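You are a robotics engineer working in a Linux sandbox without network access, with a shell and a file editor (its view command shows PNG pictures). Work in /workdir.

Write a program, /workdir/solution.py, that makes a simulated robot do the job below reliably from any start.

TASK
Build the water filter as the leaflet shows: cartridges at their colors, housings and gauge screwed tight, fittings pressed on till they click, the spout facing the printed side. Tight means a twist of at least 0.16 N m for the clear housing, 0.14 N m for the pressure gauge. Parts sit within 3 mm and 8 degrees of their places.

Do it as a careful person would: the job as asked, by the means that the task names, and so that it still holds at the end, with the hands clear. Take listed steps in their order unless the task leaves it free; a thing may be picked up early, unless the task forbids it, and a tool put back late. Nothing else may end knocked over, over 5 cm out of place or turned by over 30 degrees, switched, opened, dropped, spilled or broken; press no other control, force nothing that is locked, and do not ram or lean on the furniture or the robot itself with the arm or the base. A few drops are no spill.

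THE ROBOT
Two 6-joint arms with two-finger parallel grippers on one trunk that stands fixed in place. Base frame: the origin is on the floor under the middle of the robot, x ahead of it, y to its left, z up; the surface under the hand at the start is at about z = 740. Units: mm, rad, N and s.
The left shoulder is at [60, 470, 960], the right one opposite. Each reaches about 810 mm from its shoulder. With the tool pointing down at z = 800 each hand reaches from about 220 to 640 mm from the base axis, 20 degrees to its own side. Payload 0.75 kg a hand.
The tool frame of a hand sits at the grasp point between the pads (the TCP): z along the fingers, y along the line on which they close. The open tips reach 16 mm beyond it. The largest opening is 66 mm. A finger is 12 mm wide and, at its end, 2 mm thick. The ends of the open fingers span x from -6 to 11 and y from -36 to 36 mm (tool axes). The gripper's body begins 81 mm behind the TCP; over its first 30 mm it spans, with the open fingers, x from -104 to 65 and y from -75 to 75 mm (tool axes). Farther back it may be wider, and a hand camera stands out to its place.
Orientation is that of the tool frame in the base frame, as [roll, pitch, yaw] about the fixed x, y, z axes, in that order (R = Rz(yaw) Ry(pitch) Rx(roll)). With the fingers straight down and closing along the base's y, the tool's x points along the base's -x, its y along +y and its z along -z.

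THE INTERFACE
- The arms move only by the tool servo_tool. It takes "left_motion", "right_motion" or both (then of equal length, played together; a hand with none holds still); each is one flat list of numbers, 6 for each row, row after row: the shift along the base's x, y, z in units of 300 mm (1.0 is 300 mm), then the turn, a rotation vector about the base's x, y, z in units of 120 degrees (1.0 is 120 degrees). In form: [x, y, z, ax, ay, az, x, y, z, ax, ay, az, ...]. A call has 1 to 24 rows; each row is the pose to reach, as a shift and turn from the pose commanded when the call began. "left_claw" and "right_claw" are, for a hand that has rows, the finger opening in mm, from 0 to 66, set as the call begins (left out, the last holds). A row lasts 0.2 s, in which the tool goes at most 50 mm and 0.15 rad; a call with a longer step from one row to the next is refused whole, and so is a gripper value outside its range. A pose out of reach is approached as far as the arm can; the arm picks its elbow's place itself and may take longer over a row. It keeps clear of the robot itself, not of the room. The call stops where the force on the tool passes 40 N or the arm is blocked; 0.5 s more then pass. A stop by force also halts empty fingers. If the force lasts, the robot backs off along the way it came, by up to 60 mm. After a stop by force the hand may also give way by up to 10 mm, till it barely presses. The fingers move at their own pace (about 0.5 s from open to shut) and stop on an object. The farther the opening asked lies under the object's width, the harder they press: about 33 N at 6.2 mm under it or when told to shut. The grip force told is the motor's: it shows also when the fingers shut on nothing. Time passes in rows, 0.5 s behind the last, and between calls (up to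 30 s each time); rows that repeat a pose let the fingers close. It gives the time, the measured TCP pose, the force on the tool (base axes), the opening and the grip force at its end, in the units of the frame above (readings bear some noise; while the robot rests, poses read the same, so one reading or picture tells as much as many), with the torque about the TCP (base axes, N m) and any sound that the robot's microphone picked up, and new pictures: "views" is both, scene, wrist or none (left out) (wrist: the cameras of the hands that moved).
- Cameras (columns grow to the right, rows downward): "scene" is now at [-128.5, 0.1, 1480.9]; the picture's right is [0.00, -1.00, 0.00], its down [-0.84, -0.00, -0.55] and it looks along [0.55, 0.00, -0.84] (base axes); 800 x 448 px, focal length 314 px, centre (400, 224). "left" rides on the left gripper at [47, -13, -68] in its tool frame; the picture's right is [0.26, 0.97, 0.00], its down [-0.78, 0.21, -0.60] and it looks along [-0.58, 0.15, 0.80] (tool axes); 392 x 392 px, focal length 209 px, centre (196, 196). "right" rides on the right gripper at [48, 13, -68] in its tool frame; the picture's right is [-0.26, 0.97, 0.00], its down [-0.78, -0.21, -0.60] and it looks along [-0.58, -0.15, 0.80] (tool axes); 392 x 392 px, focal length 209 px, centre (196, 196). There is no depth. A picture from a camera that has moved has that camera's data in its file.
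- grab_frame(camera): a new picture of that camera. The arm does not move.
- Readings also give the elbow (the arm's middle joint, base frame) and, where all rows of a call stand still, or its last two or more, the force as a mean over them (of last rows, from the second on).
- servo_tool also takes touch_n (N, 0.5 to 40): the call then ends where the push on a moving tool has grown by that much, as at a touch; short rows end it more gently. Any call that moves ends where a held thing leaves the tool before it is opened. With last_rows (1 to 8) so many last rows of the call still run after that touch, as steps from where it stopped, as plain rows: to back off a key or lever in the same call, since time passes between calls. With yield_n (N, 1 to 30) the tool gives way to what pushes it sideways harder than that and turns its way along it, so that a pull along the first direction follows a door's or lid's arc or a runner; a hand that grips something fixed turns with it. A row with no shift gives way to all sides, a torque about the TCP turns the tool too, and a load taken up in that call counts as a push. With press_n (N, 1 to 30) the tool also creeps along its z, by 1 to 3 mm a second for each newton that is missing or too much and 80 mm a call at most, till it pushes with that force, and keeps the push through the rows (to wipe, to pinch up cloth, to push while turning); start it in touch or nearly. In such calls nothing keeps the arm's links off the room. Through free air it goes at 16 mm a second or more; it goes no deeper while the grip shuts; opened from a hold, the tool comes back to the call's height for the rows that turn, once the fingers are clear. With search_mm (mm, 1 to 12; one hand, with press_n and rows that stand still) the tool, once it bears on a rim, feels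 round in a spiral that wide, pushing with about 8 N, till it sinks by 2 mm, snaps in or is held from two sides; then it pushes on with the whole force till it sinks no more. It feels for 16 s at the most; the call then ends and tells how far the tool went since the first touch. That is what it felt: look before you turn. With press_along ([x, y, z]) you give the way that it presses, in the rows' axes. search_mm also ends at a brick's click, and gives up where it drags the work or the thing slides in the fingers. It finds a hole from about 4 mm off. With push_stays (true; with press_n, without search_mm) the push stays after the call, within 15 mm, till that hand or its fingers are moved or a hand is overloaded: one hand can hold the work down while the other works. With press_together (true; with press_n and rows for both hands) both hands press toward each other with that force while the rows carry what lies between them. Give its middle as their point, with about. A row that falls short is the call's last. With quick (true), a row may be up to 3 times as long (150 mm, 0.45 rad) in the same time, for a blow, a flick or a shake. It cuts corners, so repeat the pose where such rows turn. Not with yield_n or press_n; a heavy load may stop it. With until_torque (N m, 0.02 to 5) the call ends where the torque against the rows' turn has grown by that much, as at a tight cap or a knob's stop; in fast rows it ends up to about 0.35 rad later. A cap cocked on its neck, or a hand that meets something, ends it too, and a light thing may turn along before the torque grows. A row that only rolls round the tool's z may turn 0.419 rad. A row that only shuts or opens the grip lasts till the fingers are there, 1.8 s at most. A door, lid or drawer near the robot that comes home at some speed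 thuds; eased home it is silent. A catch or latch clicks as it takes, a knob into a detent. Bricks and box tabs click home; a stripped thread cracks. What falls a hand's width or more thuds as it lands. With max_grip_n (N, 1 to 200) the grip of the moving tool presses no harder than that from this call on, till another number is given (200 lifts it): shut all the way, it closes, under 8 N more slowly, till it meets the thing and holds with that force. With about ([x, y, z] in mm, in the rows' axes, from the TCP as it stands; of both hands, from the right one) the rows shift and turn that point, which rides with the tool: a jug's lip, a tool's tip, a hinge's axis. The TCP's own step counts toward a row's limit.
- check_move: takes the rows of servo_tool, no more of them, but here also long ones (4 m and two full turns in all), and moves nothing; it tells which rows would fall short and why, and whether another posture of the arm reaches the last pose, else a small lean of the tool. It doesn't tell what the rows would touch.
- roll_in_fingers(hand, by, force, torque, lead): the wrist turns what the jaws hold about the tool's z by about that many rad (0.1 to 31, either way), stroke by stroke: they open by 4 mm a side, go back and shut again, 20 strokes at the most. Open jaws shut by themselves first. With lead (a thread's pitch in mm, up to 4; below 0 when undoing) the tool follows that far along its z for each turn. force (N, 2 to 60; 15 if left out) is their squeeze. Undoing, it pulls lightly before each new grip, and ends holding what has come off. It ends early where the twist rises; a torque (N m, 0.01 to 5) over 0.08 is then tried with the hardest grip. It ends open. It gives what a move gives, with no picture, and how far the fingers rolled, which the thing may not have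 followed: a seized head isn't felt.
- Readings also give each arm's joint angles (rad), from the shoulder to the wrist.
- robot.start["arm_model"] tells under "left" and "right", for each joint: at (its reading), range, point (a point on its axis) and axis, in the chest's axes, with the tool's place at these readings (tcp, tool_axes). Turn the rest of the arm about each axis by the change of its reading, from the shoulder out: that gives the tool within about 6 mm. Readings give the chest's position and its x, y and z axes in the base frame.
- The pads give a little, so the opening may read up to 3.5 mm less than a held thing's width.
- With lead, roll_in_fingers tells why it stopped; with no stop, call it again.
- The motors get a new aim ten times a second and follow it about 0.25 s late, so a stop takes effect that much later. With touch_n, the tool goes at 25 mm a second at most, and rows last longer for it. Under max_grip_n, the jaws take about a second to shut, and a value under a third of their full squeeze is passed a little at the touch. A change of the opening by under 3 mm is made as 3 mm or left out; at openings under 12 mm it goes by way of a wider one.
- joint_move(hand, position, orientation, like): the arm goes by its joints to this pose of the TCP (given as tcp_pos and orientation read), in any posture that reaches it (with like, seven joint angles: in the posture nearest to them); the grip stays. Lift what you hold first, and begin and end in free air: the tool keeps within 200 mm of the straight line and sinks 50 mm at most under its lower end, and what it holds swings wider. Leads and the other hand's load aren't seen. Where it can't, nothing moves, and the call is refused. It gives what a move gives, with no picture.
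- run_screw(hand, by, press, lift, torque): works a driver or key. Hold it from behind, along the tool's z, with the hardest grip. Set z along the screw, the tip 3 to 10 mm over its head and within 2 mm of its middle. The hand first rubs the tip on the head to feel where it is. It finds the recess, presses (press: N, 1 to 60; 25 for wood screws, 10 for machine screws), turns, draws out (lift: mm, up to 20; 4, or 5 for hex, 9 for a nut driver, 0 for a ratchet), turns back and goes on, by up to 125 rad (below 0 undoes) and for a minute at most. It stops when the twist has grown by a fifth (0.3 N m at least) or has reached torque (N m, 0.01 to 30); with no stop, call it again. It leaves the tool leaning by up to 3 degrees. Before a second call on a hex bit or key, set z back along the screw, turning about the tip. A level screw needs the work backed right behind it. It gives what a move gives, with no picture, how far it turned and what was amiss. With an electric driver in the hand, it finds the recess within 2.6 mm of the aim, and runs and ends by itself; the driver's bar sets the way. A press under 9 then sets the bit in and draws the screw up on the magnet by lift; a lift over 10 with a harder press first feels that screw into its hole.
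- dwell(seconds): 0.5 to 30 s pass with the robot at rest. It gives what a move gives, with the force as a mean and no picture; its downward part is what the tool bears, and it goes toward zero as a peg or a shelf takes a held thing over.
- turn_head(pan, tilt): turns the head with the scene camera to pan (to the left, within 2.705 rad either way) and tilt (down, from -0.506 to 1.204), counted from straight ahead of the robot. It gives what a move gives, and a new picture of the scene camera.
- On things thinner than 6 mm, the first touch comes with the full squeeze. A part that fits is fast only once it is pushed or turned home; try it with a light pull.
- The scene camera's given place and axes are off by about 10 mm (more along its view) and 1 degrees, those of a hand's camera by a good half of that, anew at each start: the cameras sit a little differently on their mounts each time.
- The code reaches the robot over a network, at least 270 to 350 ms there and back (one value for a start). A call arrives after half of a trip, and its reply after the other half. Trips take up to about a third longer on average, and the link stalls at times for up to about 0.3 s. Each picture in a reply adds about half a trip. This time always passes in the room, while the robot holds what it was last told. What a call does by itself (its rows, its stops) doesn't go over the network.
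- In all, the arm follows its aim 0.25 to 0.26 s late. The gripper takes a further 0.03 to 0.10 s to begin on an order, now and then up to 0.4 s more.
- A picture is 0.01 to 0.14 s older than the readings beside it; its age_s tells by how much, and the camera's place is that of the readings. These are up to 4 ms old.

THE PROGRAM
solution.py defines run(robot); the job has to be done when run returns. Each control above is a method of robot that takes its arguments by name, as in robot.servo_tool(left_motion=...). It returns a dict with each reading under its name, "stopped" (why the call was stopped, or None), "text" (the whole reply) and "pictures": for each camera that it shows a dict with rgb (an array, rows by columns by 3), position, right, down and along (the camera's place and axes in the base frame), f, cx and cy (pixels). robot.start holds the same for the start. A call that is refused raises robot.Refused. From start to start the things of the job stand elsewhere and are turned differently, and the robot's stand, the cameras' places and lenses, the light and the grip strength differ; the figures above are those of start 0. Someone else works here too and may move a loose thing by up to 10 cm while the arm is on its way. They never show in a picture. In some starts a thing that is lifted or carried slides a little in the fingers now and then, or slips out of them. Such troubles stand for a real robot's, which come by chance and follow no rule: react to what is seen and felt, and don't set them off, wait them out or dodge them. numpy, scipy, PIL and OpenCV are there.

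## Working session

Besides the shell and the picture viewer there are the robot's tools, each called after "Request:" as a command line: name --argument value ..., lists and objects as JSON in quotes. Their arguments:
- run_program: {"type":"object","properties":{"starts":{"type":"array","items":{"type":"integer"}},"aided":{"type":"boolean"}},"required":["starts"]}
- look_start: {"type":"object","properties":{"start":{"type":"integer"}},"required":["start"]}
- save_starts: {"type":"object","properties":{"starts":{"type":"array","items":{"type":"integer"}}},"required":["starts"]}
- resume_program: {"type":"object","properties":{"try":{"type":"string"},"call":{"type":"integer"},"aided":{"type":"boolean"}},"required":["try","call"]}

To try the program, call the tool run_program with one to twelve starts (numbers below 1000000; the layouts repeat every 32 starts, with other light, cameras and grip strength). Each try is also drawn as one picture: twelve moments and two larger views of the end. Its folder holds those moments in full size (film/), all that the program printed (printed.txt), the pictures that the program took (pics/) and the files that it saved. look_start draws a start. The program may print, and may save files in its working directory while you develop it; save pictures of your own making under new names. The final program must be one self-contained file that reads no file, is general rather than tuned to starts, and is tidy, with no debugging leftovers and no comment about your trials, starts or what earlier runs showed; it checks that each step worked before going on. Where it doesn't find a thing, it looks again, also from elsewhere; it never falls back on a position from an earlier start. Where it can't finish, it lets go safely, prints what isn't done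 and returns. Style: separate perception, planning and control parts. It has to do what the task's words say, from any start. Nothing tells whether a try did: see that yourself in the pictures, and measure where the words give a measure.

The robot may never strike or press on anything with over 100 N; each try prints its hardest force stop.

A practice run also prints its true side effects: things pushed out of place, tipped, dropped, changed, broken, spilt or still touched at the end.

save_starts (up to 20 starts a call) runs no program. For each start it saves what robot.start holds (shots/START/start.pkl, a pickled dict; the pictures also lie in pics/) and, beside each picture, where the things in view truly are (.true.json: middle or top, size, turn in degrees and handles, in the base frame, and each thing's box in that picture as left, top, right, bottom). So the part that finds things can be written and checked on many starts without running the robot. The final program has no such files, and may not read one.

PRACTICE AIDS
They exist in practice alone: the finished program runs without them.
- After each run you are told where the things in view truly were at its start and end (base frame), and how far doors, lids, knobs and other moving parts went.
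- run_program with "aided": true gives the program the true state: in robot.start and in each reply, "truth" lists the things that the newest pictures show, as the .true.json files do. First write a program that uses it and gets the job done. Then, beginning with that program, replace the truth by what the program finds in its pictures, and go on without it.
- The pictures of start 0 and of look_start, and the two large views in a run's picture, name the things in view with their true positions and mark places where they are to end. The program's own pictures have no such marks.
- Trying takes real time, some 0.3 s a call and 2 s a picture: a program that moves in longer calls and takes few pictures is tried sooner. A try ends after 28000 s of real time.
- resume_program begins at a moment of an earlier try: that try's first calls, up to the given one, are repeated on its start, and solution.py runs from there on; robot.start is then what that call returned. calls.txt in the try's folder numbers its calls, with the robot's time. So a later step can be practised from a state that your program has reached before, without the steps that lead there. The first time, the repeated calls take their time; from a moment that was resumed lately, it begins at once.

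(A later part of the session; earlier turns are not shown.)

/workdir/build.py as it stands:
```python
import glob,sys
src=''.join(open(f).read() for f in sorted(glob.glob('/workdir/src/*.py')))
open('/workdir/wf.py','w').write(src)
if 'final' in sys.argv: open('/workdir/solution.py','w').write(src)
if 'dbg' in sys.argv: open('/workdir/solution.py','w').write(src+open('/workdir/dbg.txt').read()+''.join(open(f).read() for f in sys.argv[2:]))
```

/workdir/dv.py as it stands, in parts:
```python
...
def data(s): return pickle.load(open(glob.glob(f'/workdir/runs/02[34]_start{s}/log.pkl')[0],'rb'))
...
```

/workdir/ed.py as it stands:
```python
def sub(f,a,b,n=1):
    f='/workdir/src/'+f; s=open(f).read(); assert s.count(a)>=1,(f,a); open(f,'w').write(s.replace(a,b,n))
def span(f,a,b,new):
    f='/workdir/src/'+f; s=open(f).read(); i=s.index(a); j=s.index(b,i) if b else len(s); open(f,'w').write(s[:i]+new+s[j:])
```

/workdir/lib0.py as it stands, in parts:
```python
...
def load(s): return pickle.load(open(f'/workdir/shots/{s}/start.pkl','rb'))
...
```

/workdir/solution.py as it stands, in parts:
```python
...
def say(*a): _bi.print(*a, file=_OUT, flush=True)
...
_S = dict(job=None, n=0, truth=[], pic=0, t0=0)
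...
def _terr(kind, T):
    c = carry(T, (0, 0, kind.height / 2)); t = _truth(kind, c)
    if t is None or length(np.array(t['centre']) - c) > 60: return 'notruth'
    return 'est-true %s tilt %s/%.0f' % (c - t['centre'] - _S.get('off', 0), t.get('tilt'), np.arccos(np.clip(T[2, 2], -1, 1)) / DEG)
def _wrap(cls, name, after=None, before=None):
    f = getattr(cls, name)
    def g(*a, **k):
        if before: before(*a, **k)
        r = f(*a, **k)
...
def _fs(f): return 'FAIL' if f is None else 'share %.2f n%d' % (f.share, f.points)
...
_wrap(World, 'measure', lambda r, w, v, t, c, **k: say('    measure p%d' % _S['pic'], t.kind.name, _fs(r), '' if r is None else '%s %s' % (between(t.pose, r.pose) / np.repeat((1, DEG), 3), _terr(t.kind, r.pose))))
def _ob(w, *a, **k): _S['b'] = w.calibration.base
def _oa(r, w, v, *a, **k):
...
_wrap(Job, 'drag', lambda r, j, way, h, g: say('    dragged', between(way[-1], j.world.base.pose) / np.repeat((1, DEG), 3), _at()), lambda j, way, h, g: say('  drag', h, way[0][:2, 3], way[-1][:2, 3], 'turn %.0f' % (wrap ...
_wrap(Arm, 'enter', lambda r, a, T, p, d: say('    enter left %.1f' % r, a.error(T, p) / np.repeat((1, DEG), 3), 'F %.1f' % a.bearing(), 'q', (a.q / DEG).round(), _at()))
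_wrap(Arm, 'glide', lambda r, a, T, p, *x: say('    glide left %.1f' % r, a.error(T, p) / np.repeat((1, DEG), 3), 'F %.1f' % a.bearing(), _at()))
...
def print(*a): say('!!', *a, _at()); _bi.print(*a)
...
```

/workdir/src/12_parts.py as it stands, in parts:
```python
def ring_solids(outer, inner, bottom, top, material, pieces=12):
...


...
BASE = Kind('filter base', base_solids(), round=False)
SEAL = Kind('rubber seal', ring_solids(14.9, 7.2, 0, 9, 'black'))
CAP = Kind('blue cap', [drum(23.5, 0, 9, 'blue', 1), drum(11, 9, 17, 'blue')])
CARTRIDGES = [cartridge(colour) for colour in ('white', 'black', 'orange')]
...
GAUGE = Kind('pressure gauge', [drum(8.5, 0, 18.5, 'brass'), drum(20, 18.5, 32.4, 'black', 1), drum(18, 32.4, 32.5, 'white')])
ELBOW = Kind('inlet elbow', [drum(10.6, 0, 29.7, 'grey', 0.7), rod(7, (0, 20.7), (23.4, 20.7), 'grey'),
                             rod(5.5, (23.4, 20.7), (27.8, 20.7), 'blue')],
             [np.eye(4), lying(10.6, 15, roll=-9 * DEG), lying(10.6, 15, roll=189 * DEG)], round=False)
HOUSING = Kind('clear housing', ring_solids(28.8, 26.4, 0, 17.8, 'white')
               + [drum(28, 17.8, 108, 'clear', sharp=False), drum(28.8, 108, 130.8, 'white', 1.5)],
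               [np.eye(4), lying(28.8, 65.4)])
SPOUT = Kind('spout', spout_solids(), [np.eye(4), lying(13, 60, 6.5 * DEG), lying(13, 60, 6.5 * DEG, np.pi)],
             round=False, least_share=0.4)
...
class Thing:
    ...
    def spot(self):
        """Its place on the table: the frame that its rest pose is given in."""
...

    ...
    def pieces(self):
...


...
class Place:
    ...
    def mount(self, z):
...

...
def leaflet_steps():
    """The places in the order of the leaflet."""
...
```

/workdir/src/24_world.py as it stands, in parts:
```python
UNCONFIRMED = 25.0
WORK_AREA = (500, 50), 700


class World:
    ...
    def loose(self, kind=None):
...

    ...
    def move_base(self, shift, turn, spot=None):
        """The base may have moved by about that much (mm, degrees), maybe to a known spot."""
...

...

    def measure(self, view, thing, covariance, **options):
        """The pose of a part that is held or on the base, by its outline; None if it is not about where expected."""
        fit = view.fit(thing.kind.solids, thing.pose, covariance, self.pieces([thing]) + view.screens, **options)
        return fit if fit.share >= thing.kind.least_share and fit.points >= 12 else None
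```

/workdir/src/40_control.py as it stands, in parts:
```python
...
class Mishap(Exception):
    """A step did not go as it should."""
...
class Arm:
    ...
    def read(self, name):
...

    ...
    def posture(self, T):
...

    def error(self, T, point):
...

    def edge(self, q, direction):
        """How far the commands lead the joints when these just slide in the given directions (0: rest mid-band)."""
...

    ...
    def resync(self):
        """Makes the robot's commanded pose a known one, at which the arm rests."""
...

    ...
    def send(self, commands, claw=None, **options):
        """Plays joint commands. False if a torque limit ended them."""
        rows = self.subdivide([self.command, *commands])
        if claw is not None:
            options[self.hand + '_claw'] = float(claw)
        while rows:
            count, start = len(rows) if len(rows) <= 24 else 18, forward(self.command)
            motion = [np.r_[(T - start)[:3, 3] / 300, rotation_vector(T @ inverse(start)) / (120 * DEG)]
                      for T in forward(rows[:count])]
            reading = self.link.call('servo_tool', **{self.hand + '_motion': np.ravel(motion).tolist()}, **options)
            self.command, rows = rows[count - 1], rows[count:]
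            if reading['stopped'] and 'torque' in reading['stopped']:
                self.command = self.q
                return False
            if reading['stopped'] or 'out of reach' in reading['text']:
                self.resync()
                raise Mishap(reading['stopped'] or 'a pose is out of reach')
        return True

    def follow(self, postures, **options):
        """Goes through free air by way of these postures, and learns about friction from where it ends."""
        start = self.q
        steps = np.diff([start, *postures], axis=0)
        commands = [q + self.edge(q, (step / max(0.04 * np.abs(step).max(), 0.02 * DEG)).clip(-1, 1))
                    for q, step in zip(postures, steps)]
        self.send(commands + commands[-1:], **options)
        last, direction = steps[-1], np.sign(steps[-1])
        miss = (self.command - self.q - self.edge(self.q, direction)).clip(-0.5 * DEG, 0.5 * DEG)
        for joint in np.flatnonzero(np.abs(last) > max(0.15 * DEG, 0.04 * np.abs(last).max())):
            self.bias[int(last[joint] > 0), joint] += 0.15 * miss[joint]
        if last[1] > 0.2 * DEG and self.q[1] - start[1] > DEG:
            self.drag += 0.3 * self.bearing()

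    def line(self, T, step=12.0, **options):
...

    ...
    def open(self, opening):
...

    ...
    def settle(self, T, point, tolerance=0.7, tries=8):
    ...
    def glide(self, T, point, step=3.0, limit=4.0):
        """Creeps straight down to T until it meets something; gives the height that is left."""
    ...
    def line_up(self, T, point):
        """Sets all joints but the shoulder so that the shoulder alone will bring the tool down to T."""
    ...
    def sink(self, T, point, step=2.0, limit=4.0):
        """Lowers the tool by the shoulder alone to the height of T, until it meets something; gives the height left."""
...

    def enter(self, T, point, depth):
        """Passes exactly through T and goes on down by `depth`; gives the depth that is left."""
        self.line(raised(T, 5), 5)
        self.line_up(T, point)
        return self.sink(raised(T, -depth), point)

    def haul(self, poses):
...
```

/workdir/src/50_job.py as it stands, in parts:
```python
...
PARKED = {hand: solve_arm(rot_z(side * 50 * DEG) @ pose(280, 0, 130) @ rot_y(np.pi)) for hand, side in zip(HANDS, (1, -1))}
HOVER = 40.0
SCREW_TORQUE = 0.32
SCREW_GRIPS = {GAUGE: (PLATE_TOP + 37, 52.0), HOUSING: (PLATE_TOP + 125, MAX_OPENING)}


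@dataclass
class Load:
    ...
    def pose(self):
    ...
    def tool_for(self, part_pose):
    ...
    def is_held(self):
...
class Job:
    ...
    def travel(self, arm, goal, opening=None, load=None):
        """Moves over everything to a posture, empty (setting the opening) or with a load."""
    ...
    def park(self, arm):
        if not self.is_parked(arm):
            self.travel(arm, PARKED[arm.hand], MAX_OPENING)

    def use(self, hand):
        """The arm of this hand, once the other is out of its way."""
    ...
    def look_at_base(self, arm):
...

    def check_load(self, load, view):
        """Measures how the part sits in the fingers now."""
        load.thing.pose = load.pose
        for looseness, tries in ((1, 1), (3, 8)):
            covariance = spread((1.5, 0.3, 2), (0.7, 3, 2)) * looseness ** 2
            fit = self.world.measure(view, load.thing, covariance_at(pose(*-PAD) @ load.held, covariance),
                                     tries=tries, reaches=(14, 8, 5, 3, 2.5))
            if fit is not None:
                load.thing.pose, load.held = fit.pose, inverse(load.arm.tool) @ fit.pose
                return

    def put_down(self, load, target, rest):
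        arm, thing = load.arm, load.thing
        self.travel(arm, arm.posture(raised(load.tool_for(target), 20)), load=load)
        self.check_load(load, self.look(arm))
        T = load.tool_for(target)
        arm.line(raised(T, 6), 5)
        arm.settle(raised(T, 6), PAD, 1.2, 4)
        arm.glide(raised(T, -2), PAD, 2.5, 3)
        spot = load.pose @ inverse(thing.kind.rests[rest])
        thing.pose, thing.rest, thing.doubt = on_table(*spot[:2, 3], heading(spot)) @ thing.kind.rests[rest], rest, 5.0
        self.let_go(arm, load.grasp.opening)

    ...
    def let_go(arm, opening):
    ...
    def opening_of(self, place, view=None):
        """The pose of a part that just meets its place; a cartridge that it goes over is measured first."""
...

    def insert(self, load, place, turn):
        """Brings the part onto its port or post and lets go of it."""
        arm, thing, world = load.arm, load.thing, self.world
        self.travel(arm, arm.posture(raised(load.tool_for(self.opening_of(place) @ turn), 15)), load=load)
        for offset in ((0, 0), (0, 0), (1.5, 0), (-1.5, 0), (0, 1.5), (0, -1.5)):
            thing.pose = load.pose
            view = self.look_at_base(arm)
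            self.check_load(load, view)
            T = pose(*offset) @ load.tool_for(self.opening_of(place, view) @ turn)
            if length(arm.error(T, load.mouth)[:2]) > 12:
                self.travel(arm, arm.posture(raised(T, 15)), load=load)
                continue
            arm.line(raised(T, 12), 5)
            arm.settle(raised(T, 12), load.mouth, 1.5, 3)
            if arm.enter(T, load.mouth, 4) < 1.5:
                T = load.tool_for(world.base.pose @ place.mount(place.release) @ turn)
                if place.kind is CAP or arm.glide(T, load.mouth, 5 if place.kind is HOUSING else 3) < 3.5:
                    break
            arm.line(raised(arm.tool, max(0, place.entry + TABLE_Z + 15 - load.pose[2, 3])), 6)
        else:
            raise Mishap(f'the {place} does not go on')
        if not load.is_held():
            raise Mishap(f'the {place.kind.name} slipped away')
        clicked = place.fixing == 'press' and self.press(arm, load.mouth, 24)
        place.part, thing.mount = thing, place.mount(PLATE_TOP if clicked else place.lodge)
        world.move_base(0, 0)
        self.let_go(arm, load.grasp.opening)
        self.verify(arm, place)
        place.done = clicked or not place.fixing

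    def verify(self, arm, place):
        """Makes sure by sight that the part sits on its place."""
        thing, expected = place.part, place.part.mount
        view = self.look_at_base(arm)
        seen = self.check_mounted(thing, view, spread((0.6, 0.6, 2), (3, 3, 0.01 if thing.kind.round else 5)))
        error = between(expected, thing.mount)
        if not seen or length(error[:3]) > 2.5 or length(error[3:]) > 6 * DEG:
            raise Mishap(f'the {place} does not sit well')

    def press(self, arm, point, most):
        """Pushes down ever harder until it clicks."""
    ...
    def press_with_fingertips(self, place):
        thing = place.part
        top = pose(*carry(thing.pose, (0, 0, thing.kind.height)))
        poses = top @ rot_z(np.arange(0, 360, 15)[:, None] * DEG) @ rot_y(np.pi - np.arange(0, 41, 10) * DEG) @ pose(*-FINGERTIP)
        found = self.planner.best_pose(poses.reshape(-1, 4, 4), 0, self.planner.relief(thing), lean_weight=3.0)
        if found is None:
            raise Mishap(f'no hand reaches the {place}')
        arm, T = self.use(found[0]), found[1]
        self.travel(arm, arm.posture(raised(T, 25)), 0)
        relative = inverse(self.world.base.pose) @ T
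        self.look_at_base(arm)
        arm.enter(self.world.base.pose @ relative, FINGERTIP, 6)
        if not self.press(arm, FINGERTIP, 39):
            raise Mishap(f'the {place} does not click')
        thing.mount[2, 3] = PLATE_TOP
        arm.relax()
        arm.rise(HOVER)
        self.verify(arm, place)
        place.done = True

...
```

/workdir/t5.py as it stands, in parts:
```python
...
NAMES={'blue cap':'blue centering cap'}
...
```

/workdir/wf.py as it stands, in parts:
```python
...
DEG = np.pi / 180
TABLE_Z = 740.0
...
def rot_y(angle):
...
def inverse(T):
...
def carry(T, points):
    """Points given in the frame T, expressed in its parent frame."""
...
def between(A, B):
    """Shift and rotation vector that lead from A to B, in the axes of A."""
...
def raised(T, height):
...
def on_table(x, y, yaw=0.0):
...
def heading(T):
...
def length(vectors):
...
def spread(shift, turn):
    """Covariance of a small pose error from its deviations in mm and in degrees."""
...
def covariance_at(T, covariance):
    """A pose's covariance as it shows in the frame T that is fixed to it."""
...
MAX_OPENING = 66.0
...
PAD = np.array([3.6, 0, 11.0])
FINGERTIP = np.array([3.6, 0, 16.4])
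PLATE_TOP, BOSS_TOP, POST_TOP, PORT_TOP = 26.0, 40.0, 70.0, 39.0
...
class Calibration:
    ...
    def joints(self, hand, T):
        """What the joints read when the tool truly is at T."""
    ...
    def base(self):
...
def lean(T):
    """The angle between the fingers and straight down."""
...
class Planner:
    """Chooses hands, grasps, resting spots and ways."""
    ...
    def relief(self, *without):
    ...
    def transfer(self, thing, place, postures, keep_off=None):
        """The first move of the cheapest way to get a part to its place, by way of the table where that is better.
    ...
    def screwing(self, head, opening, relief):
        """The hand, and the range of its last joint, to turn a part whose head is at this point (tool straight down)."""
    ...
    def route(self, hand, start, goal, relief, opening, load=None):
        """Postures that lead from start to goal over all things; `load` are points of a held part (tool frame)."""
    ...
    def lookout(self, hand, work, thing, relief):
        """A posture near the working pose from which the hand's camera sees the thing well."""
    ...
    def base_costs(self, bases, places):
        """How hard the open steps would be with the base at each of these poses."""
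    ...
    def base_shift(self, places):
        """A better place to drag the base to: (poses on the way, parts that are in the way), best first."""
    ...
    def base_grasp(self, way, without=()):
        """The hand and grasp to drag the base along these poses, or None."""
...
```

View /workdir/v/a.png

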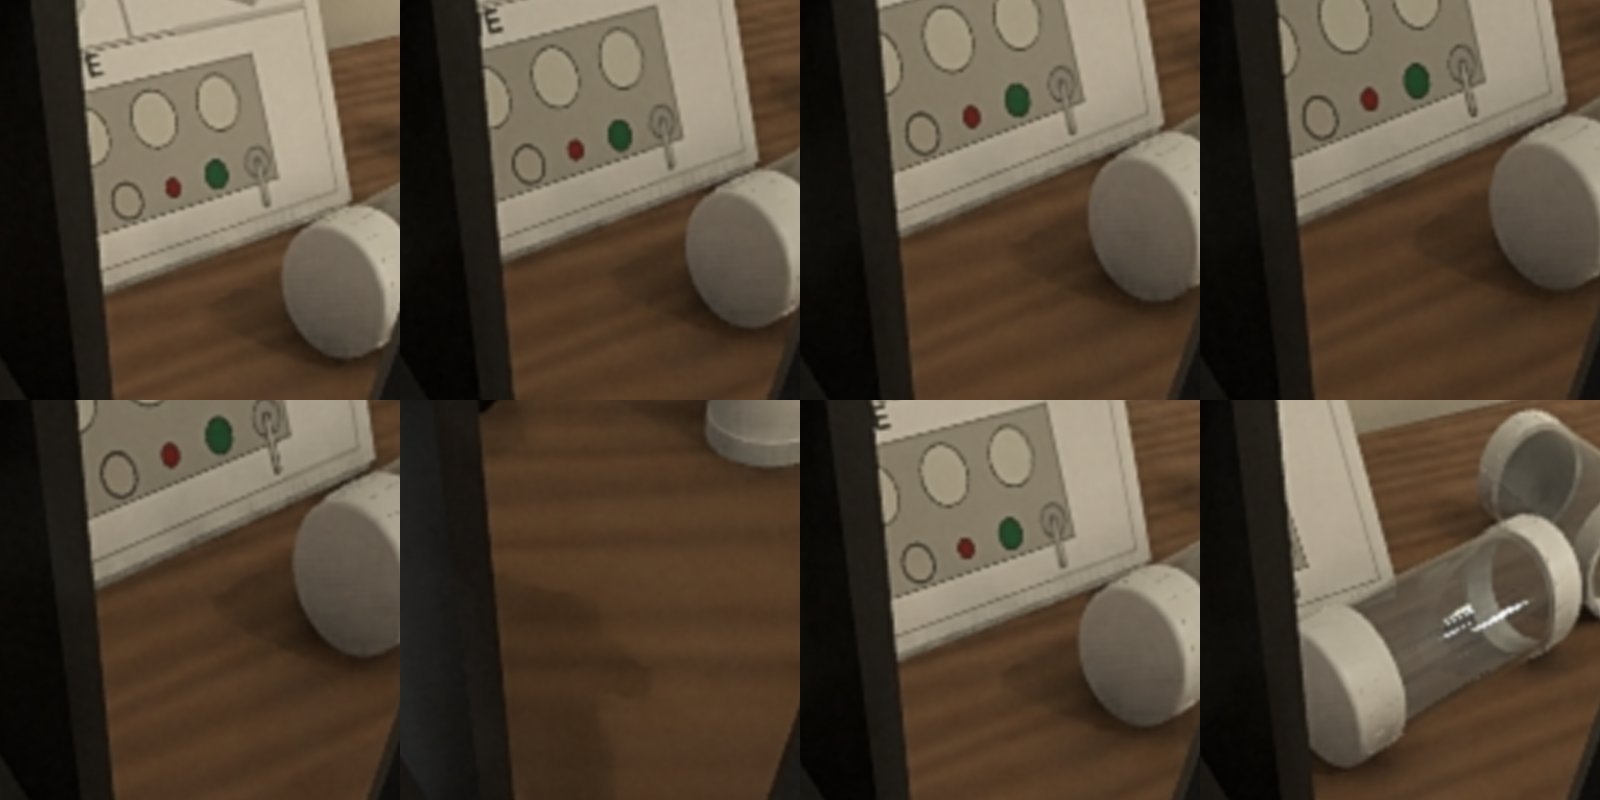

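```bash
cd /workdir && python3 - <<'E'
from ed import *
sub('12_parts.py',"ring_solids(14.9, 7.2,","ring_solids(14.9, 6.9,")
sub('40_control.py',"""            if reading['stopped'] and 'torque' in reading['stopped']:
                self.command = self.q
                return False
            if reading['stopped'] or 'out of reach' in reading['text']:
                self.resync()
                raise Mishap(reading['stopped'] or 'a pose is out of reach')
""","""            if reading['stopped'] or 'out of reach' in reading['text']:
                self.resync()
                if 'the torque grew' in str(reading['stopped']):
                    return False
                raise Mishap(reading['stopped'] or 'a pose is out of reach')
""")
sub('40_control.py',"""        miss = (self.command - self.q - self.edge(self.q, direction)).clip(-0.5 * DEG, 0.5 * DEG)
        for joint in np.flatnonzero(np.abs(last) > max(0.15 * DEG, 0.04 * np.abs(last).max())):
            self.bias[int(last[joint] > 0), joint] += 0.15 * miss[joint]
""","""        miss = self.command - self.q - self.edge(self.q, direction)
        sliding = np.abs(last) > max(0.15 * DEG, 0.04 * np.abs(last).max())
        for joint in np.flatnonzero(sliding & (np.abs(miss) < 0.6 * DEG)):
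            self.bias[int(last[joint] > 0), joint] += 0.15 * miss[joint]
        self.bias = self.bias.clip(-0.35 * DEG, 0.35 * DEG)
""")
sub('40_control.py',"""    def enter(self, T, point, depth):
        \"\"\"Passes exactly through T and goes on down by `depth`; gives the depth that is left.\"\"\"
        self.line(raised(T, 5), 5)
        self.line_up(T, point)
        return self.sink(raised(T, -depth), point)
""","""    def enter(self, T, point, depth, limit):
        \"\"\"Passes exactly through T and goes on down by `depth`; gives the depth that is left.\"\"\"
        self.line(raised(T, 5), 5)
        self.line_up(T, point)
        return self.sink(raised(T, -depth), point, limit=limit)
""")
sub('50_job.py',"arm.enter(self.world.base.pose @ relative, FINGERTIP, 6)","arm.enter(self.world.base.pose @ relative, FINGERTIP, 6, 4)")
sub('50_job.py',"""            self.travel(arm, PARKED[arm.hand], MAX_OPENING)
""","""            self.travel(arm, PARKED[arm.hand], MAX_OPENING)
            arm.resync()
""")
span('50_job.py',"    def check_load(","    def put_down(",'''    def check_load(self, load, view):
        """Measures how the part sits in the fingers now; False if it can't be made out there."""
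        load.thing.pose = load.pose
        fit = self.world.measure_held(view, load.thing, load.arm.tool @ pose(*PAD))
        if fit is not None:
            load.thing.pose, load.held = fit.pose, inverse(load.arm.tool) @ fit.pose
        return fit is not None

''')
span('24_world.py',"    def measure(",None,'''    def measure(self, view, thing, covariance, **options):
        """The pose of a part that is held or on the base, by its outline; None if it is not about where expected."""
        fit = view.fit(thing.kind.solids, thing.pose, covariance, self.pieces([thing]) + view.screens, **options)
        return fit if fit.share >= thing.kind.least_share and fit.points >= 12 else None

    def measure_held(self, view, thing, pads):
        """The pose of a part that may have slid or pivoted between the pads; None if it is not there."""
        held, others, best = inverse(pads) @ thing.pose, self.pieces([thing]) + view.screens, None
        covariance = covariance_at(held, spread((2, 0.3, 2.5), (0.7, 4, 2)))
        for pivot, sag in SLIPS:
            expected = raised(pads, -sag) @ rot_y(pivot * DEG) @ held
            fit = view.fit(thing.kind.solids, expected, covariance, others, reaches=(12, 8, 5, 3, 2.5))
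            if fit.points >= 12 and (best is None or fit.share > best.share + 0.04):
                best = fit
            if best is not None and best.share >= thing.kind.least_share + 0.33:
                break
        return best if best is not None and best.share >= thing.kind.least_share else None
''')
sub('24_world.py',"WORK_AREA = (500, 50), 700\n","WORK_AREA = (500, 50), 700\nSLIPS = [(pivot, sag) for sag in (0, 6) for pivot in (0, 6, -6, 14, -14, 24, -24, 36, -36)]\n")
span('50_job.py',"    def insert(","    def verify(",'''    def insert(self, load, place, turn):
        """Brings the part onto its port or post and lets go of it."""
        arm, thing, world = load.arm, load.thing, self.world
        depth, push = ENGAGEMENT.get(place.kind, (6, 9))
        self.travel(arm, arm.posture(raised(load.tool_for(self.opening_of(place) @ turn), 15)), load=load)
        for offset in ((0, 0), (0, 0), (0, 0), (1.5, 0), (-1.5, 0), (0, 1.5), (0, -1.5)):
            view = self.look_with(load)
            T = pose(*offset) @ load.tool_for(self.opening_of(place, view) @ turn)
            if length(arm.error(T, load.mouth)[:2]) > 12:
                self.travel(arm, arm.posture(raised(T, 15)), load=load)
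                continue
            arm.line(raised(T, 12), 5)
            arm.settle(raised(T, 12), load.mouth, 1.5, 3)
            if arm.enter(T, load.mouth, 4, push) < 2:
                if place.kind is not CAP:
                    T = load.tool_for(world.base.pose @ place.mount(place.release) @ turn)
                    arm.glide(T, load.mouth, 5 if place.kind is HOUSING else 3, push)
                self.look_with(load)
                if load.pose[2, 3] < TABLE_Z + place.entry - depth:
                    break
            arm.line(raised(arm.tool, max(0, place.entry + TABLE_Z + 15 - load.pose[2, 3])), 6)
        else:
            raise Mishap(f'the {place} does not go on')
        clicked = place.fixing == 'press' and self.press(arm, load.mouth, 24)
        place.part, thing.mount = thing, place.mount(PLATE_TOP if clicked else place.lodge)
        world.move_base(0, 0)
        self.let_go(arm, load.grasp.opening)
        self.verify(arm, place)
        place.done = clicked or not place.fixing

    def look_with(self, load):
        """Measures the base, and the part in the hand."""
        load.thing.pose = load.pose
        view = self.look_at_base(load.arm)
        if not load.is_held():
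            raise Mishap(f'the {load.thing.kind.name} slipped away')
        self.check_load(load, view)
        return view

''')
sub('50_job.py',"SCREW_TORQUE = 0.32\n","SCREW_TORQUE = 0.32\n# How deep a part has to be on before it is let go (mm), and how hard it is pushed to get there (N).\nENGAGEMENT = {SEAL: (6, 4), CAP: (2, 4), GAUGE: (4.5, 8), HOUSING: (98, 6), **{kind: (10, 6) for kind in CARTRIDGES}}\n")
s=open('dbg.txt').read()
s=s.replace("lambda r, a, T, p, d: say('    enter","lambda r, a, T, p, *d: say('    enter")
s=s.replace("def _ob(","_wrap(World, 'measure_held', lambda r, w, v, t, c: say('    held p%d' % _S['pic'], t.kind.name, _fs(r), '' if r is None else '%s %s' % (between(t.pose, r.pose) / np.repeat((1, DEG), 3), _terr(t.kind, r.pose))))\ndef _ob(")
open('dbg.txt','w').write(s)
E
cat > t9.py <<'E'
from t5 import *
def fill(W,s):
    L=data(s)
    for th in W.parts:
        if th.pose is None:
            T=[t for l in L[2:] for t in l['o']['truth'] if t['name']=={'spout':'chrome spout'}.get(th.kind.name,NAMES.get(th.kind.name,th.kind.name))]
            for t in T:
                if all(o.pose is None or length(o.spot[:2,3]-t['centre'][:2])>25 for o in W.parts):
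                    th.rest=min(1,len(th.kind.rests)-1); th.pose=on_table(*t['centre'][:2],t['yaw']*DEG)@th.kind.rests[th.rest]; break
def do(W,P,th,pl,post,keep=None):
    out=[]
    for n in range(5):
        t=time.time(); m=P.transfer(th,pl,post,keep); t=time.time()-t
        if m is None: out.append('NONE'); return out,False
        src=th.pose@m.turn@m.grasp.tool
        rel=P.relief(th); a=W.calibration.joints(m.hand,src); b=W.calibration.joints(m.hand,raised(m.target@m.grasp.tool,20 if m.rest is not None else pl.entry-pl.release+15))
        lk=P.lookout(m.hand,src,th,P.relief())
        r1=P.route(m.hand,post[m.hand],a if lk is None else lk,P.relief(),66); r2=P.route(m.hand,a,b,rel,m.grasp.width,carry(inverse(m.grasp.tool),th.kind.skin))
        out.append('%s c%.1f z%d lean%d>%d r%s %s%s%s(%.0fs)'%(m.hand[0],m.cost,carry(m.grasp.tool,PAD)[2],lean(src)/DEG,lean(m.target@m.grasp.tool)/DEG,m.rest,'' if lk is not None else 'NOLOOK ','' if r1 is not None else 'NOR1 ','' if r2 is not None else 'NOR2 ',t))
        th.pose=m.target
        if m.rest is None:
            th.mount=pl.mount(PLATE_TOP if pl.fixing else pl.lodge); W.move_base(0,0); pl.part=th; pl.done=True
            if pl.fixing=='screw':
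                h,op=SCREW_GRIPS[th.kind]; f=P.screwing(carry(W.base.pose,(*pl.xy,h)),op,P.relief(th))
                out.append('NOSCREW' if f is None else 'screw %s %d'%(f[0][0],(f[2]-f[1])/DEG))
            return out,True
        th.rest=m.rest
        if keep is not None: return out,True
    return out,False
def sim(s):
    W=world(s); W.move_base(0,0); fill(W,s); P=Planner(W); places=leaflet_steps(); post=PARKED
    b=W.calibration.base; print('start',s,'base',b[:2,3],round(heading(b)/DEG),'cost',P.base_costs(b[None],places))
    for k in range(3):
        t=time.time(); opts=P.base_shift(places); t=time.time()-t; ok=False
        for way,bl in opts:
            g=P.base_grasp(way,bl)
            if g is None: continue
            print('  drag',g[0],way[-1][:2,3],round(heading(way[-1])/DEG),'cost',P.base_costs(way[-1:],places),[x.kind.name for x in bl],'%.1fs'%t)
            for th in bl: print('     ',th.kind.name,do(W,P,th,[p for p in places if p.kind is th.kind][0],post,way))
            W.move_base(0,0,way[-1]); ok=True; break
        if not ok: break
    for pl in places:
        C=W.loose(pl.kind)
        if not C: print('  missing',pl.kind.name); continue
        o,ok=do(W,P,C[0],pl,post)
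        if V or not ok or any('NO' in x for x in o) or pl.kind in(SPOUT,HOUSING,ELBOW,GAUGE): print('  ',pl.kind.name.ljust(15),' | '.join(o),flush=True)
if __name__=='__main__':
    V=sys.argv[1]=='v'
    for s in sys.argv[2:]: sim(int(s))
E
(python3 t9.py q 0 1 2 3 > v/o1.txt 2>&1 &) ; sleep 2; python3 t9.py q 4 5 6 7 > v/o2.txt 2>&1; sleep 20; cat v/o1.txt v/o2.txt
```

```text
start 0 base [436.98  56.94] -90 cost [57.27]
  drag left [398.66  66.52] -110 cost [11.49] [] 0.8s
   inlet elbow     l c8.3 z20 lean19>19 r2 (2s) | l c4.9 z20 lean50>40 r0 (1s) | l c0.1 z20 lean0>0 rNone (0s)
   pressure gauge  r c2.7 z26 lean29>29 rNone (0s) | screw l 300
   clear housing   r c5.8 z119 lean40>50 r0 (1s) | l c0.2 z119 lean0>0 rNone (0s) | screw l 300
   clear housing   r c8.7 z9 lean17>10 r1 (2s) | l c5.5 z119 lean40>49 r0 (1s) | l c0.4 z119 lean10>10 rNone (0s) | screw l 300
   clear housing   r c9.8 z9 lean30>0 r1 (2s) | r c5.1 z32 lean40>50 r0 (1s) | r c0.5 z119 lean10>10 rNone (0s) | screw r 300
   spout           r c7.4 z15 lean39>59 r0 (1s) | r c0.1 z92 lean0>0 rNone (0s)
start 1 base [474.52 -20.44] 90 cost [68.05]
  drag right [374.52 -20.44] 90 cost [13.9] ['green flow knob', 'inlet elbow', 'rubber seal'] 0.4s
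      green flow knob (['l c2.5 z14 lean0>0 r0 (0s)'], True)
      inlet elbow (['r c6.8 z20 lean30>59 r0 (1s)'], True)
      rubber seal (['r c2.8 z7 lean10>10 r0 (0s)'], True)
   inlet elbow     r c0.2 z20 lean0>0 rNone (0s)
   pressure gauge  r c0.1 z26 lean0>0 rNone (0s) | screw r 300
   blue cap        NONE
   clear housing   r c5.3 z62 lean42>49 r0 (1s) | r c0.0 z119 lean0>0 rNone (0s) | screw r 300
   clear housing   r c6.3 z62 lean10>80 r0 (1s) | r c0.3 z119 lean10>10 rNone (0s) | screw r 300
   clear housing   r c5.4 z119 lean40>49 r0 (1s) | l c0.0 z119 lean0>0 rNone (0s) | screw l 300
   spout           r c12.4 z14 lean41>54 r0 (1s) | r c7.3 z15 lean40>40 r0 (1s) | l c1.2 z92 lean20>20 rNone (0s)
start 2 base [485.15  24.99] -12 cost [179.23]
  drag left [411.83  33.48] 48 cost [13.26] ['inlet elbow'] 0.6s
      inlet elbow (['l c32.6 z20 lean0>0 r2 (1s)'], True)
   inlet elbow     l c9.9 z20 lean0>0 r2 (1s) | r c6.2 z20 lean30>59 r0 (1s) | r c0.1 z20 lean0>0 rNone (0s)
   pressure gauge  r c0.0 z26 lean0>0 rNone (0s) | screw r 300
   clear housing   r c5.8 z32 lean33>59 r0 (1s) | r c0.3 z119 lean10>10 rNone (0s) | screw r 300
   clear housing   NONE
   clear housing   NONE
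   spout           r c11.9 z14 lean41>54 r0 (1s) | l c4.8 z92 lean40>40 r0 (1s) | l c0.4 z92 lean10>10 rNone (0s)
start 3 base [426.57 -39.67] 175 cost [92.82]
  drag right [332.27  30.2 ] 85 cost [8.27] ['blue cap', 'inlet elbow'] 0.5s
      blue cap (['l c2.9 z16 lean9>9 r0 (0s)'], True)
      inlet elbow (['r c5.5 z20 lean50>40 r0 (1s)'], True)
   inlet elbow     r c0.2 z20 lean0>0 rNone (0s)
   pressure gauge  r c0.0 z26 lean0>0 rNone (0s) | screw r 300
   clear housing   r c5.2 z92 lean19>70 r0 (1s) | r c0.0 z119 lean0>0 rNone (0s) | screw r 300
   clear housing   r c6.9 z62 lean17>80 r0 (1s) | r c0.4 z119 lean10>10 rNone (0s) | screw l 300
   clear housing   r c6.4 z92 lean30>59 r0 (1s) | l c0.1 z119 lean0>0 rNone (0s) | screw l 300
   spout           r c8.3 z14 lean41>54 r0 (1s) | l c1.0 z92 lean9>9 rNone (0s)
start 4 base [522.18 123.13] -92 cost [84.49]
  drag left [449.49 140.84] -132 cost [12.28] ['inlet elbow'] 1.0s
      inlet elbow (['l c6.1 z20 lean50>40 r0 (1s)'], True)
   inlet elbow     l c0.1 z20 lean0>0 rNone (0s)
   pressure gauge  l c2.3 z26 lean29>29 rNone (0s) | screw l 300
   clear housing   r c8.7 z9 lean17>10 r1 (1s) | l c5.0 z62 lean40>49 r0 (1s) | l c0.4 z119 lean10>10 rNone (0s) | screw l 300
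   clear housing   r c6.1 z92 lean40>50 r0 (1s) | l c1.0 z119 lean20>20 rNone (0s) | screw l 300
   clear housing   r c5.9 z62 lean40>49 r0 (1s) | l c1.0 z119 lean20>20 rNone (0s) | screw l 300
   spout           r c9.0 z14 lean41>54 r0 (1s) | l c2.7 z92 lean29>29 rNone (1s)
start 5 base [494.54 155.95] 88 cost [49.2]
  drag left [474.26 280.82] 98 cost [6.53] ['blue cap'] 0.9s
      blue cap (['l c2.6 z16 lean0>0 r0 (0s)'], True)
   inlet elbow     l c6.1 z20 lean39>50 r0 (1s) | l c0.2 z20 lean0>0 rNone (0s)
   pressure gauge  l c1.0 z26 lean20>20 rNone (0s) | screw l 300
   clear housing   r c6.9 z62 lean17>80 r0 (1s) | l c0.1 z119 lean0>0 rNone (0s) | screw l 300
   clear housing   r c5.0 z62 lean40>49 r0 (1s) | l c0.1 z119 lean0>0 rNone (0s) | screw l 300
   clear housing   r c4.9 z62 lean40>49 r0 (1s) | l c0.0 z119 lean0>0 rNone (0s) | screw l 300
   spout           r c6.6 z14 lean41>54 r0 (1s) | l c0.1 z92 lean0>0 rNone (0s)
start 6 base [371.28 -16.61] 120 cost [15.97]
  drag right [334.69  24.55] 80 cost [8.65] [] 0.1s
   inlet elbow     r c7.7 z20 lean9>9 r2 (2s) | r c4.8 z20 lean50>40 r0 (1s) | r c0.1 z20 lean0>0 rNone (0s)
   pressure gauge  r c0.1 z26 lean0>0 rNone (0s) | screw r 300
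   clear housing   r c6.0 z62 lean10>80 r0 (1s) | r c0.0 z119 lean0>0 rNone (0s) | screw r 300
   clear housing   r c5.6 z92 lean19>70 r0 (1s) | r c0.4 z119 lean10>10 rNone (0s) | screw l 300
   clear housing   r c5.8 z119 lean40>50 r0 (1s) | l c0.4 z119 lean10>10 rNone (0s) | screw l 300
   spout           r c7.0 z14 lean41>54 r0 (1s) | l c1.5 z92 lean20>20 rNone (0s)
start 7 base [407.11  -3.07] -90 cost [36.94]
  drag right [367.11 -43.07] -90 cost [13.67] ['clear housing'] 0.9s
      clear housing (['r c10.1 z92 lean30>59 r0 (1s)'], True)
   inlet elbow     r c6.3 z20 lean30>59 r0 (1s) | r c0.5 z20 lean9>9 rNone (0s)
   pressure gauge  r c0.1 z26 lean0>0 rNone (0s) | screw l 300
   rubber seal     NONE
   clear housing   l c4.1 z62 lean29>29 r0 (1s) | l c0.3 z119 lean10>10 rNone (0s) | screw l 300
   clear housing   r c5.2 z62 lean40>49 r0 (1s) | r c0.3 z119 lean10>10 rNone (0s) | screw r 300
   clear housing   r c5.5 z32 lean33>59 r0 (1s) | r c0.0 z119 lean0>0 rNone (0s) | screw r 300
   spout           r c5.1 z14 lean41>54 r0 (1s) | r c0.1 z92 lean0>0 rNone (0s)
```

```bash
cd /workdir && cat > x_only.py <<'E'

ONLY = [SPOUT]
def SETUP(job):
    adv = job.advance
    job.advance = lambda place: place.kind not in ONLY or adv(place)
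E
python3 build.py dbg x_only.py
```

```text
(no output)
```

Request:
run_program --starts '[0,3,5,6]' --aided true

```text
start 0: the program ran to its end; ended at 821 s after 456 calls; force stops 0; side effects: none; picture: runs/027_start0/film.png
truly, at the start (base frame, mm): filter base middle [432.0, 57.0, 775.0], turned -90.0 degrees; rubber seal middle [306.0, 459.0, 744.0], turned -147.0 degrees; white cartridge middle [601.0, 367.0, 785.0], turned 104.0 degrees; blue centering cap middle [289.0, 189.0, 748.0], turned -48.0 degrees; rubber seal middle [408.0, 413.0, 744.0], turned 44.0 degrees; black cartridge middle [635.0, 476.0, 785.0], turned 85.0 degrees; blue centering cap middle [351.0, 335.0, 748.0], turned -115.0 degrees; rubber seal middle [271.0, 365.0, 744.0], turned 120.0 degrees; orange cartridge middle [609.0, 170.0, 785.0], turned -153.0 degrees; blue centering cap middle [513.0, 328.0, 748.0], turned 21.0 degrees; inlet elbow middle [235.0, 102.0, 749.0], turned -106.0 degrees; red port cap middle [288.0, 48.0, 749.0], turned -126.0 degrees; green flow knob middle [309.0, -224.0, 751.0], turned -172.0 degrees; pressure gauge middle [396.0, -260.0, 756.0], turned 146.0 degrees; clear housing middle [599.0, -63.0, 768.0], turned 103.0 degrees; clear housing middle [666.0, -195.0, 768.0], turned -10.0 degrees
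truly, at the end (base frame, mm): filter base middle [391.0, 64.0, 775.0], turned -107.0 degrees; rubber seal middle [306.0, 459.0, 744.0], turned -147.0 degrees; white cartridge middle [601.0, 367.0, 785.0], turned 104.0 degrees; blue centering cap middle [289.0, 189.0, 748.0], turned -48.0 degrees; rubber seal middle [408.0, 413.0, 744.0], turned 44.0 degrees; black cartridge middle [635.0, 476.0, 785.0], turned 85.0 degrees; blue centering cap middle [351.0, 335.0, 748.0], turned -115.0 degrees; rubber seal middle [271.0, 365.0, 744.0], turned 120.0 degrees; orange cartridge middle [609.0, 170.0, 785.0], turned -153.0 degrees; blue centering cap middle [513.0, 328.0, 748.0], turned 21.0 degrees; inlet elbow middle [235.0, 102.0, 749.0], turned -106.0 degrees; red port cap middle [288.0, 48.0, 749.0], turned -126.0 degrees; green flow knob middle [309.0, -224.0, 751.0], turned -172.0 degrees; pressure gauge middle [396.0, -260.0, 756.0], turned 146.0 degrees; clear housing middle [599.0, -63.0, 768.0], turned 103.0 degrees; clear housing middle [666.0, -195.0, 768.0], turned -10.0 degrees
Trying again: the spout does not click
Trying again: the spout does not click
Trying again: the spout does not click
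Trying again: the spout does not click
Trying again: the spout does not click
Trying again: the spout does not click
Trying again: the spout does not click
Trying again: the spout does not click
Trying again: the spout does not click
Trying again: the spout does not click
Trying again: the spout does not click
Trying again: the spout does not click
Giving up: too many tries
Not done: inlet elbow, red port cap, green flow knob, pressure gauge, rubber seal of stage 1, rubber seal of stage 2, rubber seal of stage 3, white cartridge of stage 1, black cartridge of stage 2, orange cartridge of stage 3, blue cap of stage 1, blue cap of stage 2, blue cap of stage 3, clear housing of stage 1, clear housing of stage 2, clear housing of stage 3, spout

start 3: the program ran to its end; ended at 810 s after 328 calls; force stops 0; side effects: none; picture: runs/027_start3/film.png
truly, at the start (base frame, mm): filter base middle [429.0, -41.0, 775.0], turned 175.0 degrees; rubber seal middle [589.0, 182.0, 744.0], turned -179.0 degrees; white cartridge middle [389.0, 231.0, 785.0], turned -54.0 degrees; blue centering cap middle [269.0, 103.0, 748.0], turned 14.0 degrees; rubber seal middle [426.0, 349.0, 744.0], turned -48.0 degrees; black cartridge middle [266.0, 304.0, 785.0], turned 88.0 degrees; blue centering cap middle [523.0, 255.0, 748.0], turned -27.0 degrees; rubber seal middle [272.0, 230.0, 744.0], turned 73.0 degrees; orange cartridge middle [497.0, 165.0, 785.0], turned -12.0 degrees; blue centering cap middle [518.0, 345.0, 748.0], turned -41.0 degrees; inlet elbow middle [361.0, -155.0, 749.0], turned -10.0 degrees; red port cap middle [245.0, -256.0, 749.0], turned 28.0 degrees; green flow knob middle [288.0, -187.0, 751.0], turned -142.0 degrees; pressure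 gauge middle [502.0, -337.0, 756.0], turned -65.0 degrees; clear housing middle [554.0, -209.0, 768.0], turned 50.0 degrees; clear housing middle [651.0, -329.0, 768.0], turned -170.0 degrees
truly, at the end (base frame, mm): filter base middle [328.0, 40.0, 775.0], turned 102.0 degrees; white cartridge middle [389.0, 231.0, 785.0], turned -54.0 degrees; blue centering cap middle [463.0, 599.0, 748.0], turned 59.0 degrees; rubber seal middle [426.0, 349.0, 744.0], turned -48.0 degrees; black cartridge middle [266.0, 304.0, 785.0], turned 88.0 degrees; blue centering cap middle [523.0, 255.0, 748.0], turned -27.0 degrees; rubber seal middle [272.0, 230.0, 744.0], turned 73.0 degrees; orange cartridge middle [497.0, 165.0, 785.0], turned -12.0 degrees; blue centering cap middle [518.0, 345.0, 748.0], turned -41.0 degrees; inlet elbow middle [470.0, -582.0, 755.0], turned -20.0 degrees; red port cap middle [245.0, -256.0, 749.0], turned 28.0 degrees; green flow knob middle [288.0, -187.0, 751.0], turned -142.0 degrees; pressure gauge middle [502.0, -337.0, 756.0], turned -65.0 degrees; clear housing middle [554.0, -209.0, 768.0], turned 50.0 degrees; clear housing middle [651.0, -329.0, 768.0], turned -170.0 degrees; clear housing middle [591.0, -437.0, 768.0], turned 156.0 degrees
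Trying again: the spout is not where it was
Trying again: the spout is not where it was
Trying again: a pose is out of reach
Trying again: the spout is not where it was
Trying again: a pose is out of reach
Trying again: a pose is out of reach
Trying again: a pose is out of reach
Trying again: a pose is out of reach
Trying again: the spout is not where it was
Trying again: a pose is out of reach
Trying again: a pose is out of reach
Trying again: a pose is out of reach
Trying again: a pose is out of reach
Trying again: a pose is out of reach
Giving up: too many tries
Not done: inlet elbow, red port cap, green flow knob, pressure gauge, rubber seal of stage 1, rubber seal of stage 2, rubber seal of stage 3, white cartridge of stage 1, black cartridge of stage 2, orange cartridge of stage 3, blue cap of stage 1, blue cap of stage 2, blue cap of stage 3, clear housing of stage 1, clear housing of stage 2, clear housing of stage 3, spout

start 5: the program ran to its end; ended at 946 s after 542 calls; force stops 0; side effects: none; picture: runs/027_start5/film.png
truly, at the start (base frame, mm): filter base middle [498.0, 158.0, 775.0], turned 88.0 degrees; rubber seal middle [306.0, 224.0, 744.0], turned -114.0 degrees; white cartridge middle [578.0, 425.0, 785.0], turned 167.0 degrees; blue centering cap middle [426.0, 389.0, 748.0], turned -157.0 degrees; rubber seal middle [341.0, 329.0, 744.0], turned 37.0 degrees; black cartridge middle [668.0, 489.0, 785.0], turned 129.0 degrees; blue centering cap middle [373.0, 159.0, 748.0], turned 98.0 degrees; rubber seal middle [336.0, 428.0, 744.0], turned 52.0 degrees; orange cartridge middle [661.0, 291.0, 785.0], turned 37.0 degrees; blue centering cap middle [382.0, 543.0, 748.0], turned 109.0 degrees; inlet elbow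 middle [292.0, 95.0, 749.0], turned 75.0 degrees; red port cap middle [371.0, 74.0, 749.0], turned 23.0 degrees; green flow knob middle [379.0, -3.0, 751.0], turned 65.0 degrees; pressure gauge middle [403.0, -75.0, 756.0], turned -178.0 degrees; clear housing middle [587.0, -69.0, 768.0], turned -158.0 degrees; clear housing middle [644.0, -173.0, 768.0], turned 175.0 degrees
truly, at the end (base frame, mm): filter base middle [479.0, 200.0, 775.0], turned 93.0 degrees; rubber seal middle [306.0, 224.0, 744.0], turned -114.0 degrees; white cartridge middle [578.0, 425.0, 785.0], turned 167.0 degrees; blue centering cap middle [426.0, 389.0, 748.0], turned -157.0 degrees; rubber seal middle [341.0, 329.0, 744.0], turned 37.0 degrees; black cartridge middle [668.0, 489.0, 785.0], turned 129.0 degrees; blue centering cap middle [373.0, 159.0, 748.0], turned 98.0 degrees; rubber seal middle [334.0, 429.0, 744.0], turned 52.0 degrees; orange cartridge middle [661.0, 291.0, 785.0], turned 37.0 degrees; blue centering cap middle [382.0, 543.0, 748.0], turned 109.0 degrees; inlet elbow middle [292.0, 95.0, 749.0], turned 75.0 degrees; red port cap middle [371.0, 74.0, 749.0], turned 23.0 degrees; green flow knob middle [379.0, -3.0, 751.0], turned 65.0 degrees; pressure gauge middle [403.0, -75.0, 756.0], turned -178.0 degrees; clear housing middle [587.0, -69.0, 768.0], turned -158.0 degrees; clear housing middle [644.0, -173.0, 768.0], turned 175.0 degrees
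Trying again: the spout does not sit well
Trying again: the spout does not click
Trying again: the spout does not click
Trying again: the spout does not click
Trying again: the spout does not click
Trying again: the spout does not click
Trying again: the spout does not click
Trying again: the spout does not click
Trying again: the spout does not click
Giving up: too many tries
Not done: inlet elbow, red port cap, green flow knob, pressure gauge, rubber seal of stage 1, rubber seal of stage 2, rubber seal of stage 3, white cartridge of stage 1, black cartridge of stage 2, orange cartridge of stage 3, blue cap of stage 1, blue cap of stage 2, blue cap of stage 3, clear housing of stage 1, clear housing of stage 2, clear housing of stage 3, spout

start 6: the program ran to its end; ended at 876 s after 530 calls; force stops 0; side effects: none; picture: runs/027_start6/film.png
truly, at the start (base frame, mm): filter base middle [370.0, -18.0, 775.0], turned 120.0 degrees; rubber seal middle [370.0, 363.0, 744.0], turned -166.0 degrees; white cartridge middle [366.0, 208.0, 785.0], turned -15.0 degrees; blue centering cap middle [281.0, 256.0, 748.0], turned 158.0 degrees; rubber seal middle [347.0, 288.0, 744.0], turned -158.0 degrees; black cartridge middle [507.0, 336.0, 785.0], turned 95.0 degrees; blue centering cap middle [461.0, 193.0, 748.0], turned 64.0 degrees; rubber seal middle [470.0, 469.0, 744.0], turned 118.0 degrees; orange cartridge middle [585.0, 136.0, 785.0], turned 163.0 degrees; blue centering cap middle [629.0, 341.0, 748.0], turned -168.0 degrees; inlet elbow middle [262.0, -286.0, 749.0], turned 101.0 degrees; red port cap middle [360.0, -450.0, 749.0], turned 6.0 degrees; green flow knob middle [485.0, -419.0, 751.0], turned 44.0 degrees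; pressure gauge middle [326.0, -313.0, 756.0], turned -70.0 degrees; clear housing middle [547.0, -230.0, 768.0], turned 0.0 degrees; clear housing middle [498.0, -310.0, 768.0], turned 167.0 degrees
truly, at the end (base frame, mm): filter base middle [324.0, 28.0, 775.0], turned 104.0 degrees; rubber seal middle [370.0, 363.0, 744.0], turned -166.0 degrees; white cartridge middle [366.0, 208.0, 785.0], turned -15.0 degrees; blue centering cap middle [281.0, 256.0, 748.0], turned 158.0 degrees; rubber seal middle [347.0, 288.0, 744.0], turned -158.0 degrees; black cartridge middle [507.0, 336.0, 785.0], turned 95.0 degrees; blue centering cap middle [463.0, 195.0, 748.0], turned 64.0 degrees; rubber seal middle [470.0, 469.0, 744.0], turned 118.0 degrees; orange cartridge middle [585.0, 136.0, 785.0], turned 163.0 degrees; blue centering cap middle [629.0, 341.0, 748.0], turned -168.0 degrees; inlet elbow middle [262.0, -286.0, 749.0], turned 101.0 degrees; red port cap middle [360.0, -450.0, 749.0], turned 6.0 degrees; green flow knob middle [485.0, -419.0, 751.0], turned 44.0 degrees; pressure gauge middle [326.0, -313.0, 756.0], turned -70.0 degrees; clear housing middle [547.0, -230.0, 768.0], turned 0.0 degrees; clear housing middle [498.0, -310.0, 768.0], turned 167.0 degrees
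Trying again: stopped in row 6 (left hand): the held thing left the tool; the commanded pose is now the measured one
Trying again: the spout does not go on
Trying again: stopped in row 1 (left hand): the held thing left the tool; the commanded pose is now the measured one
Trying again: no hand can take the spout
Trying again: no hand can take the spout
Trying again: no hand can take the spout
Trying again: no hand can take the spout
Trying again: no hand can take the spout
Trying again: no hand can take the spout
Trying again: no hand can take the spout
Trying again: no hand can take the spout
Giving up: too many tries
Not done: inlet elbow, red port cap, green flow knob, pressure gauge, rubber seal of stage 1, rubber seal of stage 2, rubber seal of stage 3, white cartridge of stage 1, black cartridge of stage 2, orange cartridge of stage 3, blue cap of stage 1, blue cap of stage 2, blue cap of stage 3, clear housing of stage 1, clear housing of stage 2, clear housing of stage 3, spout
```

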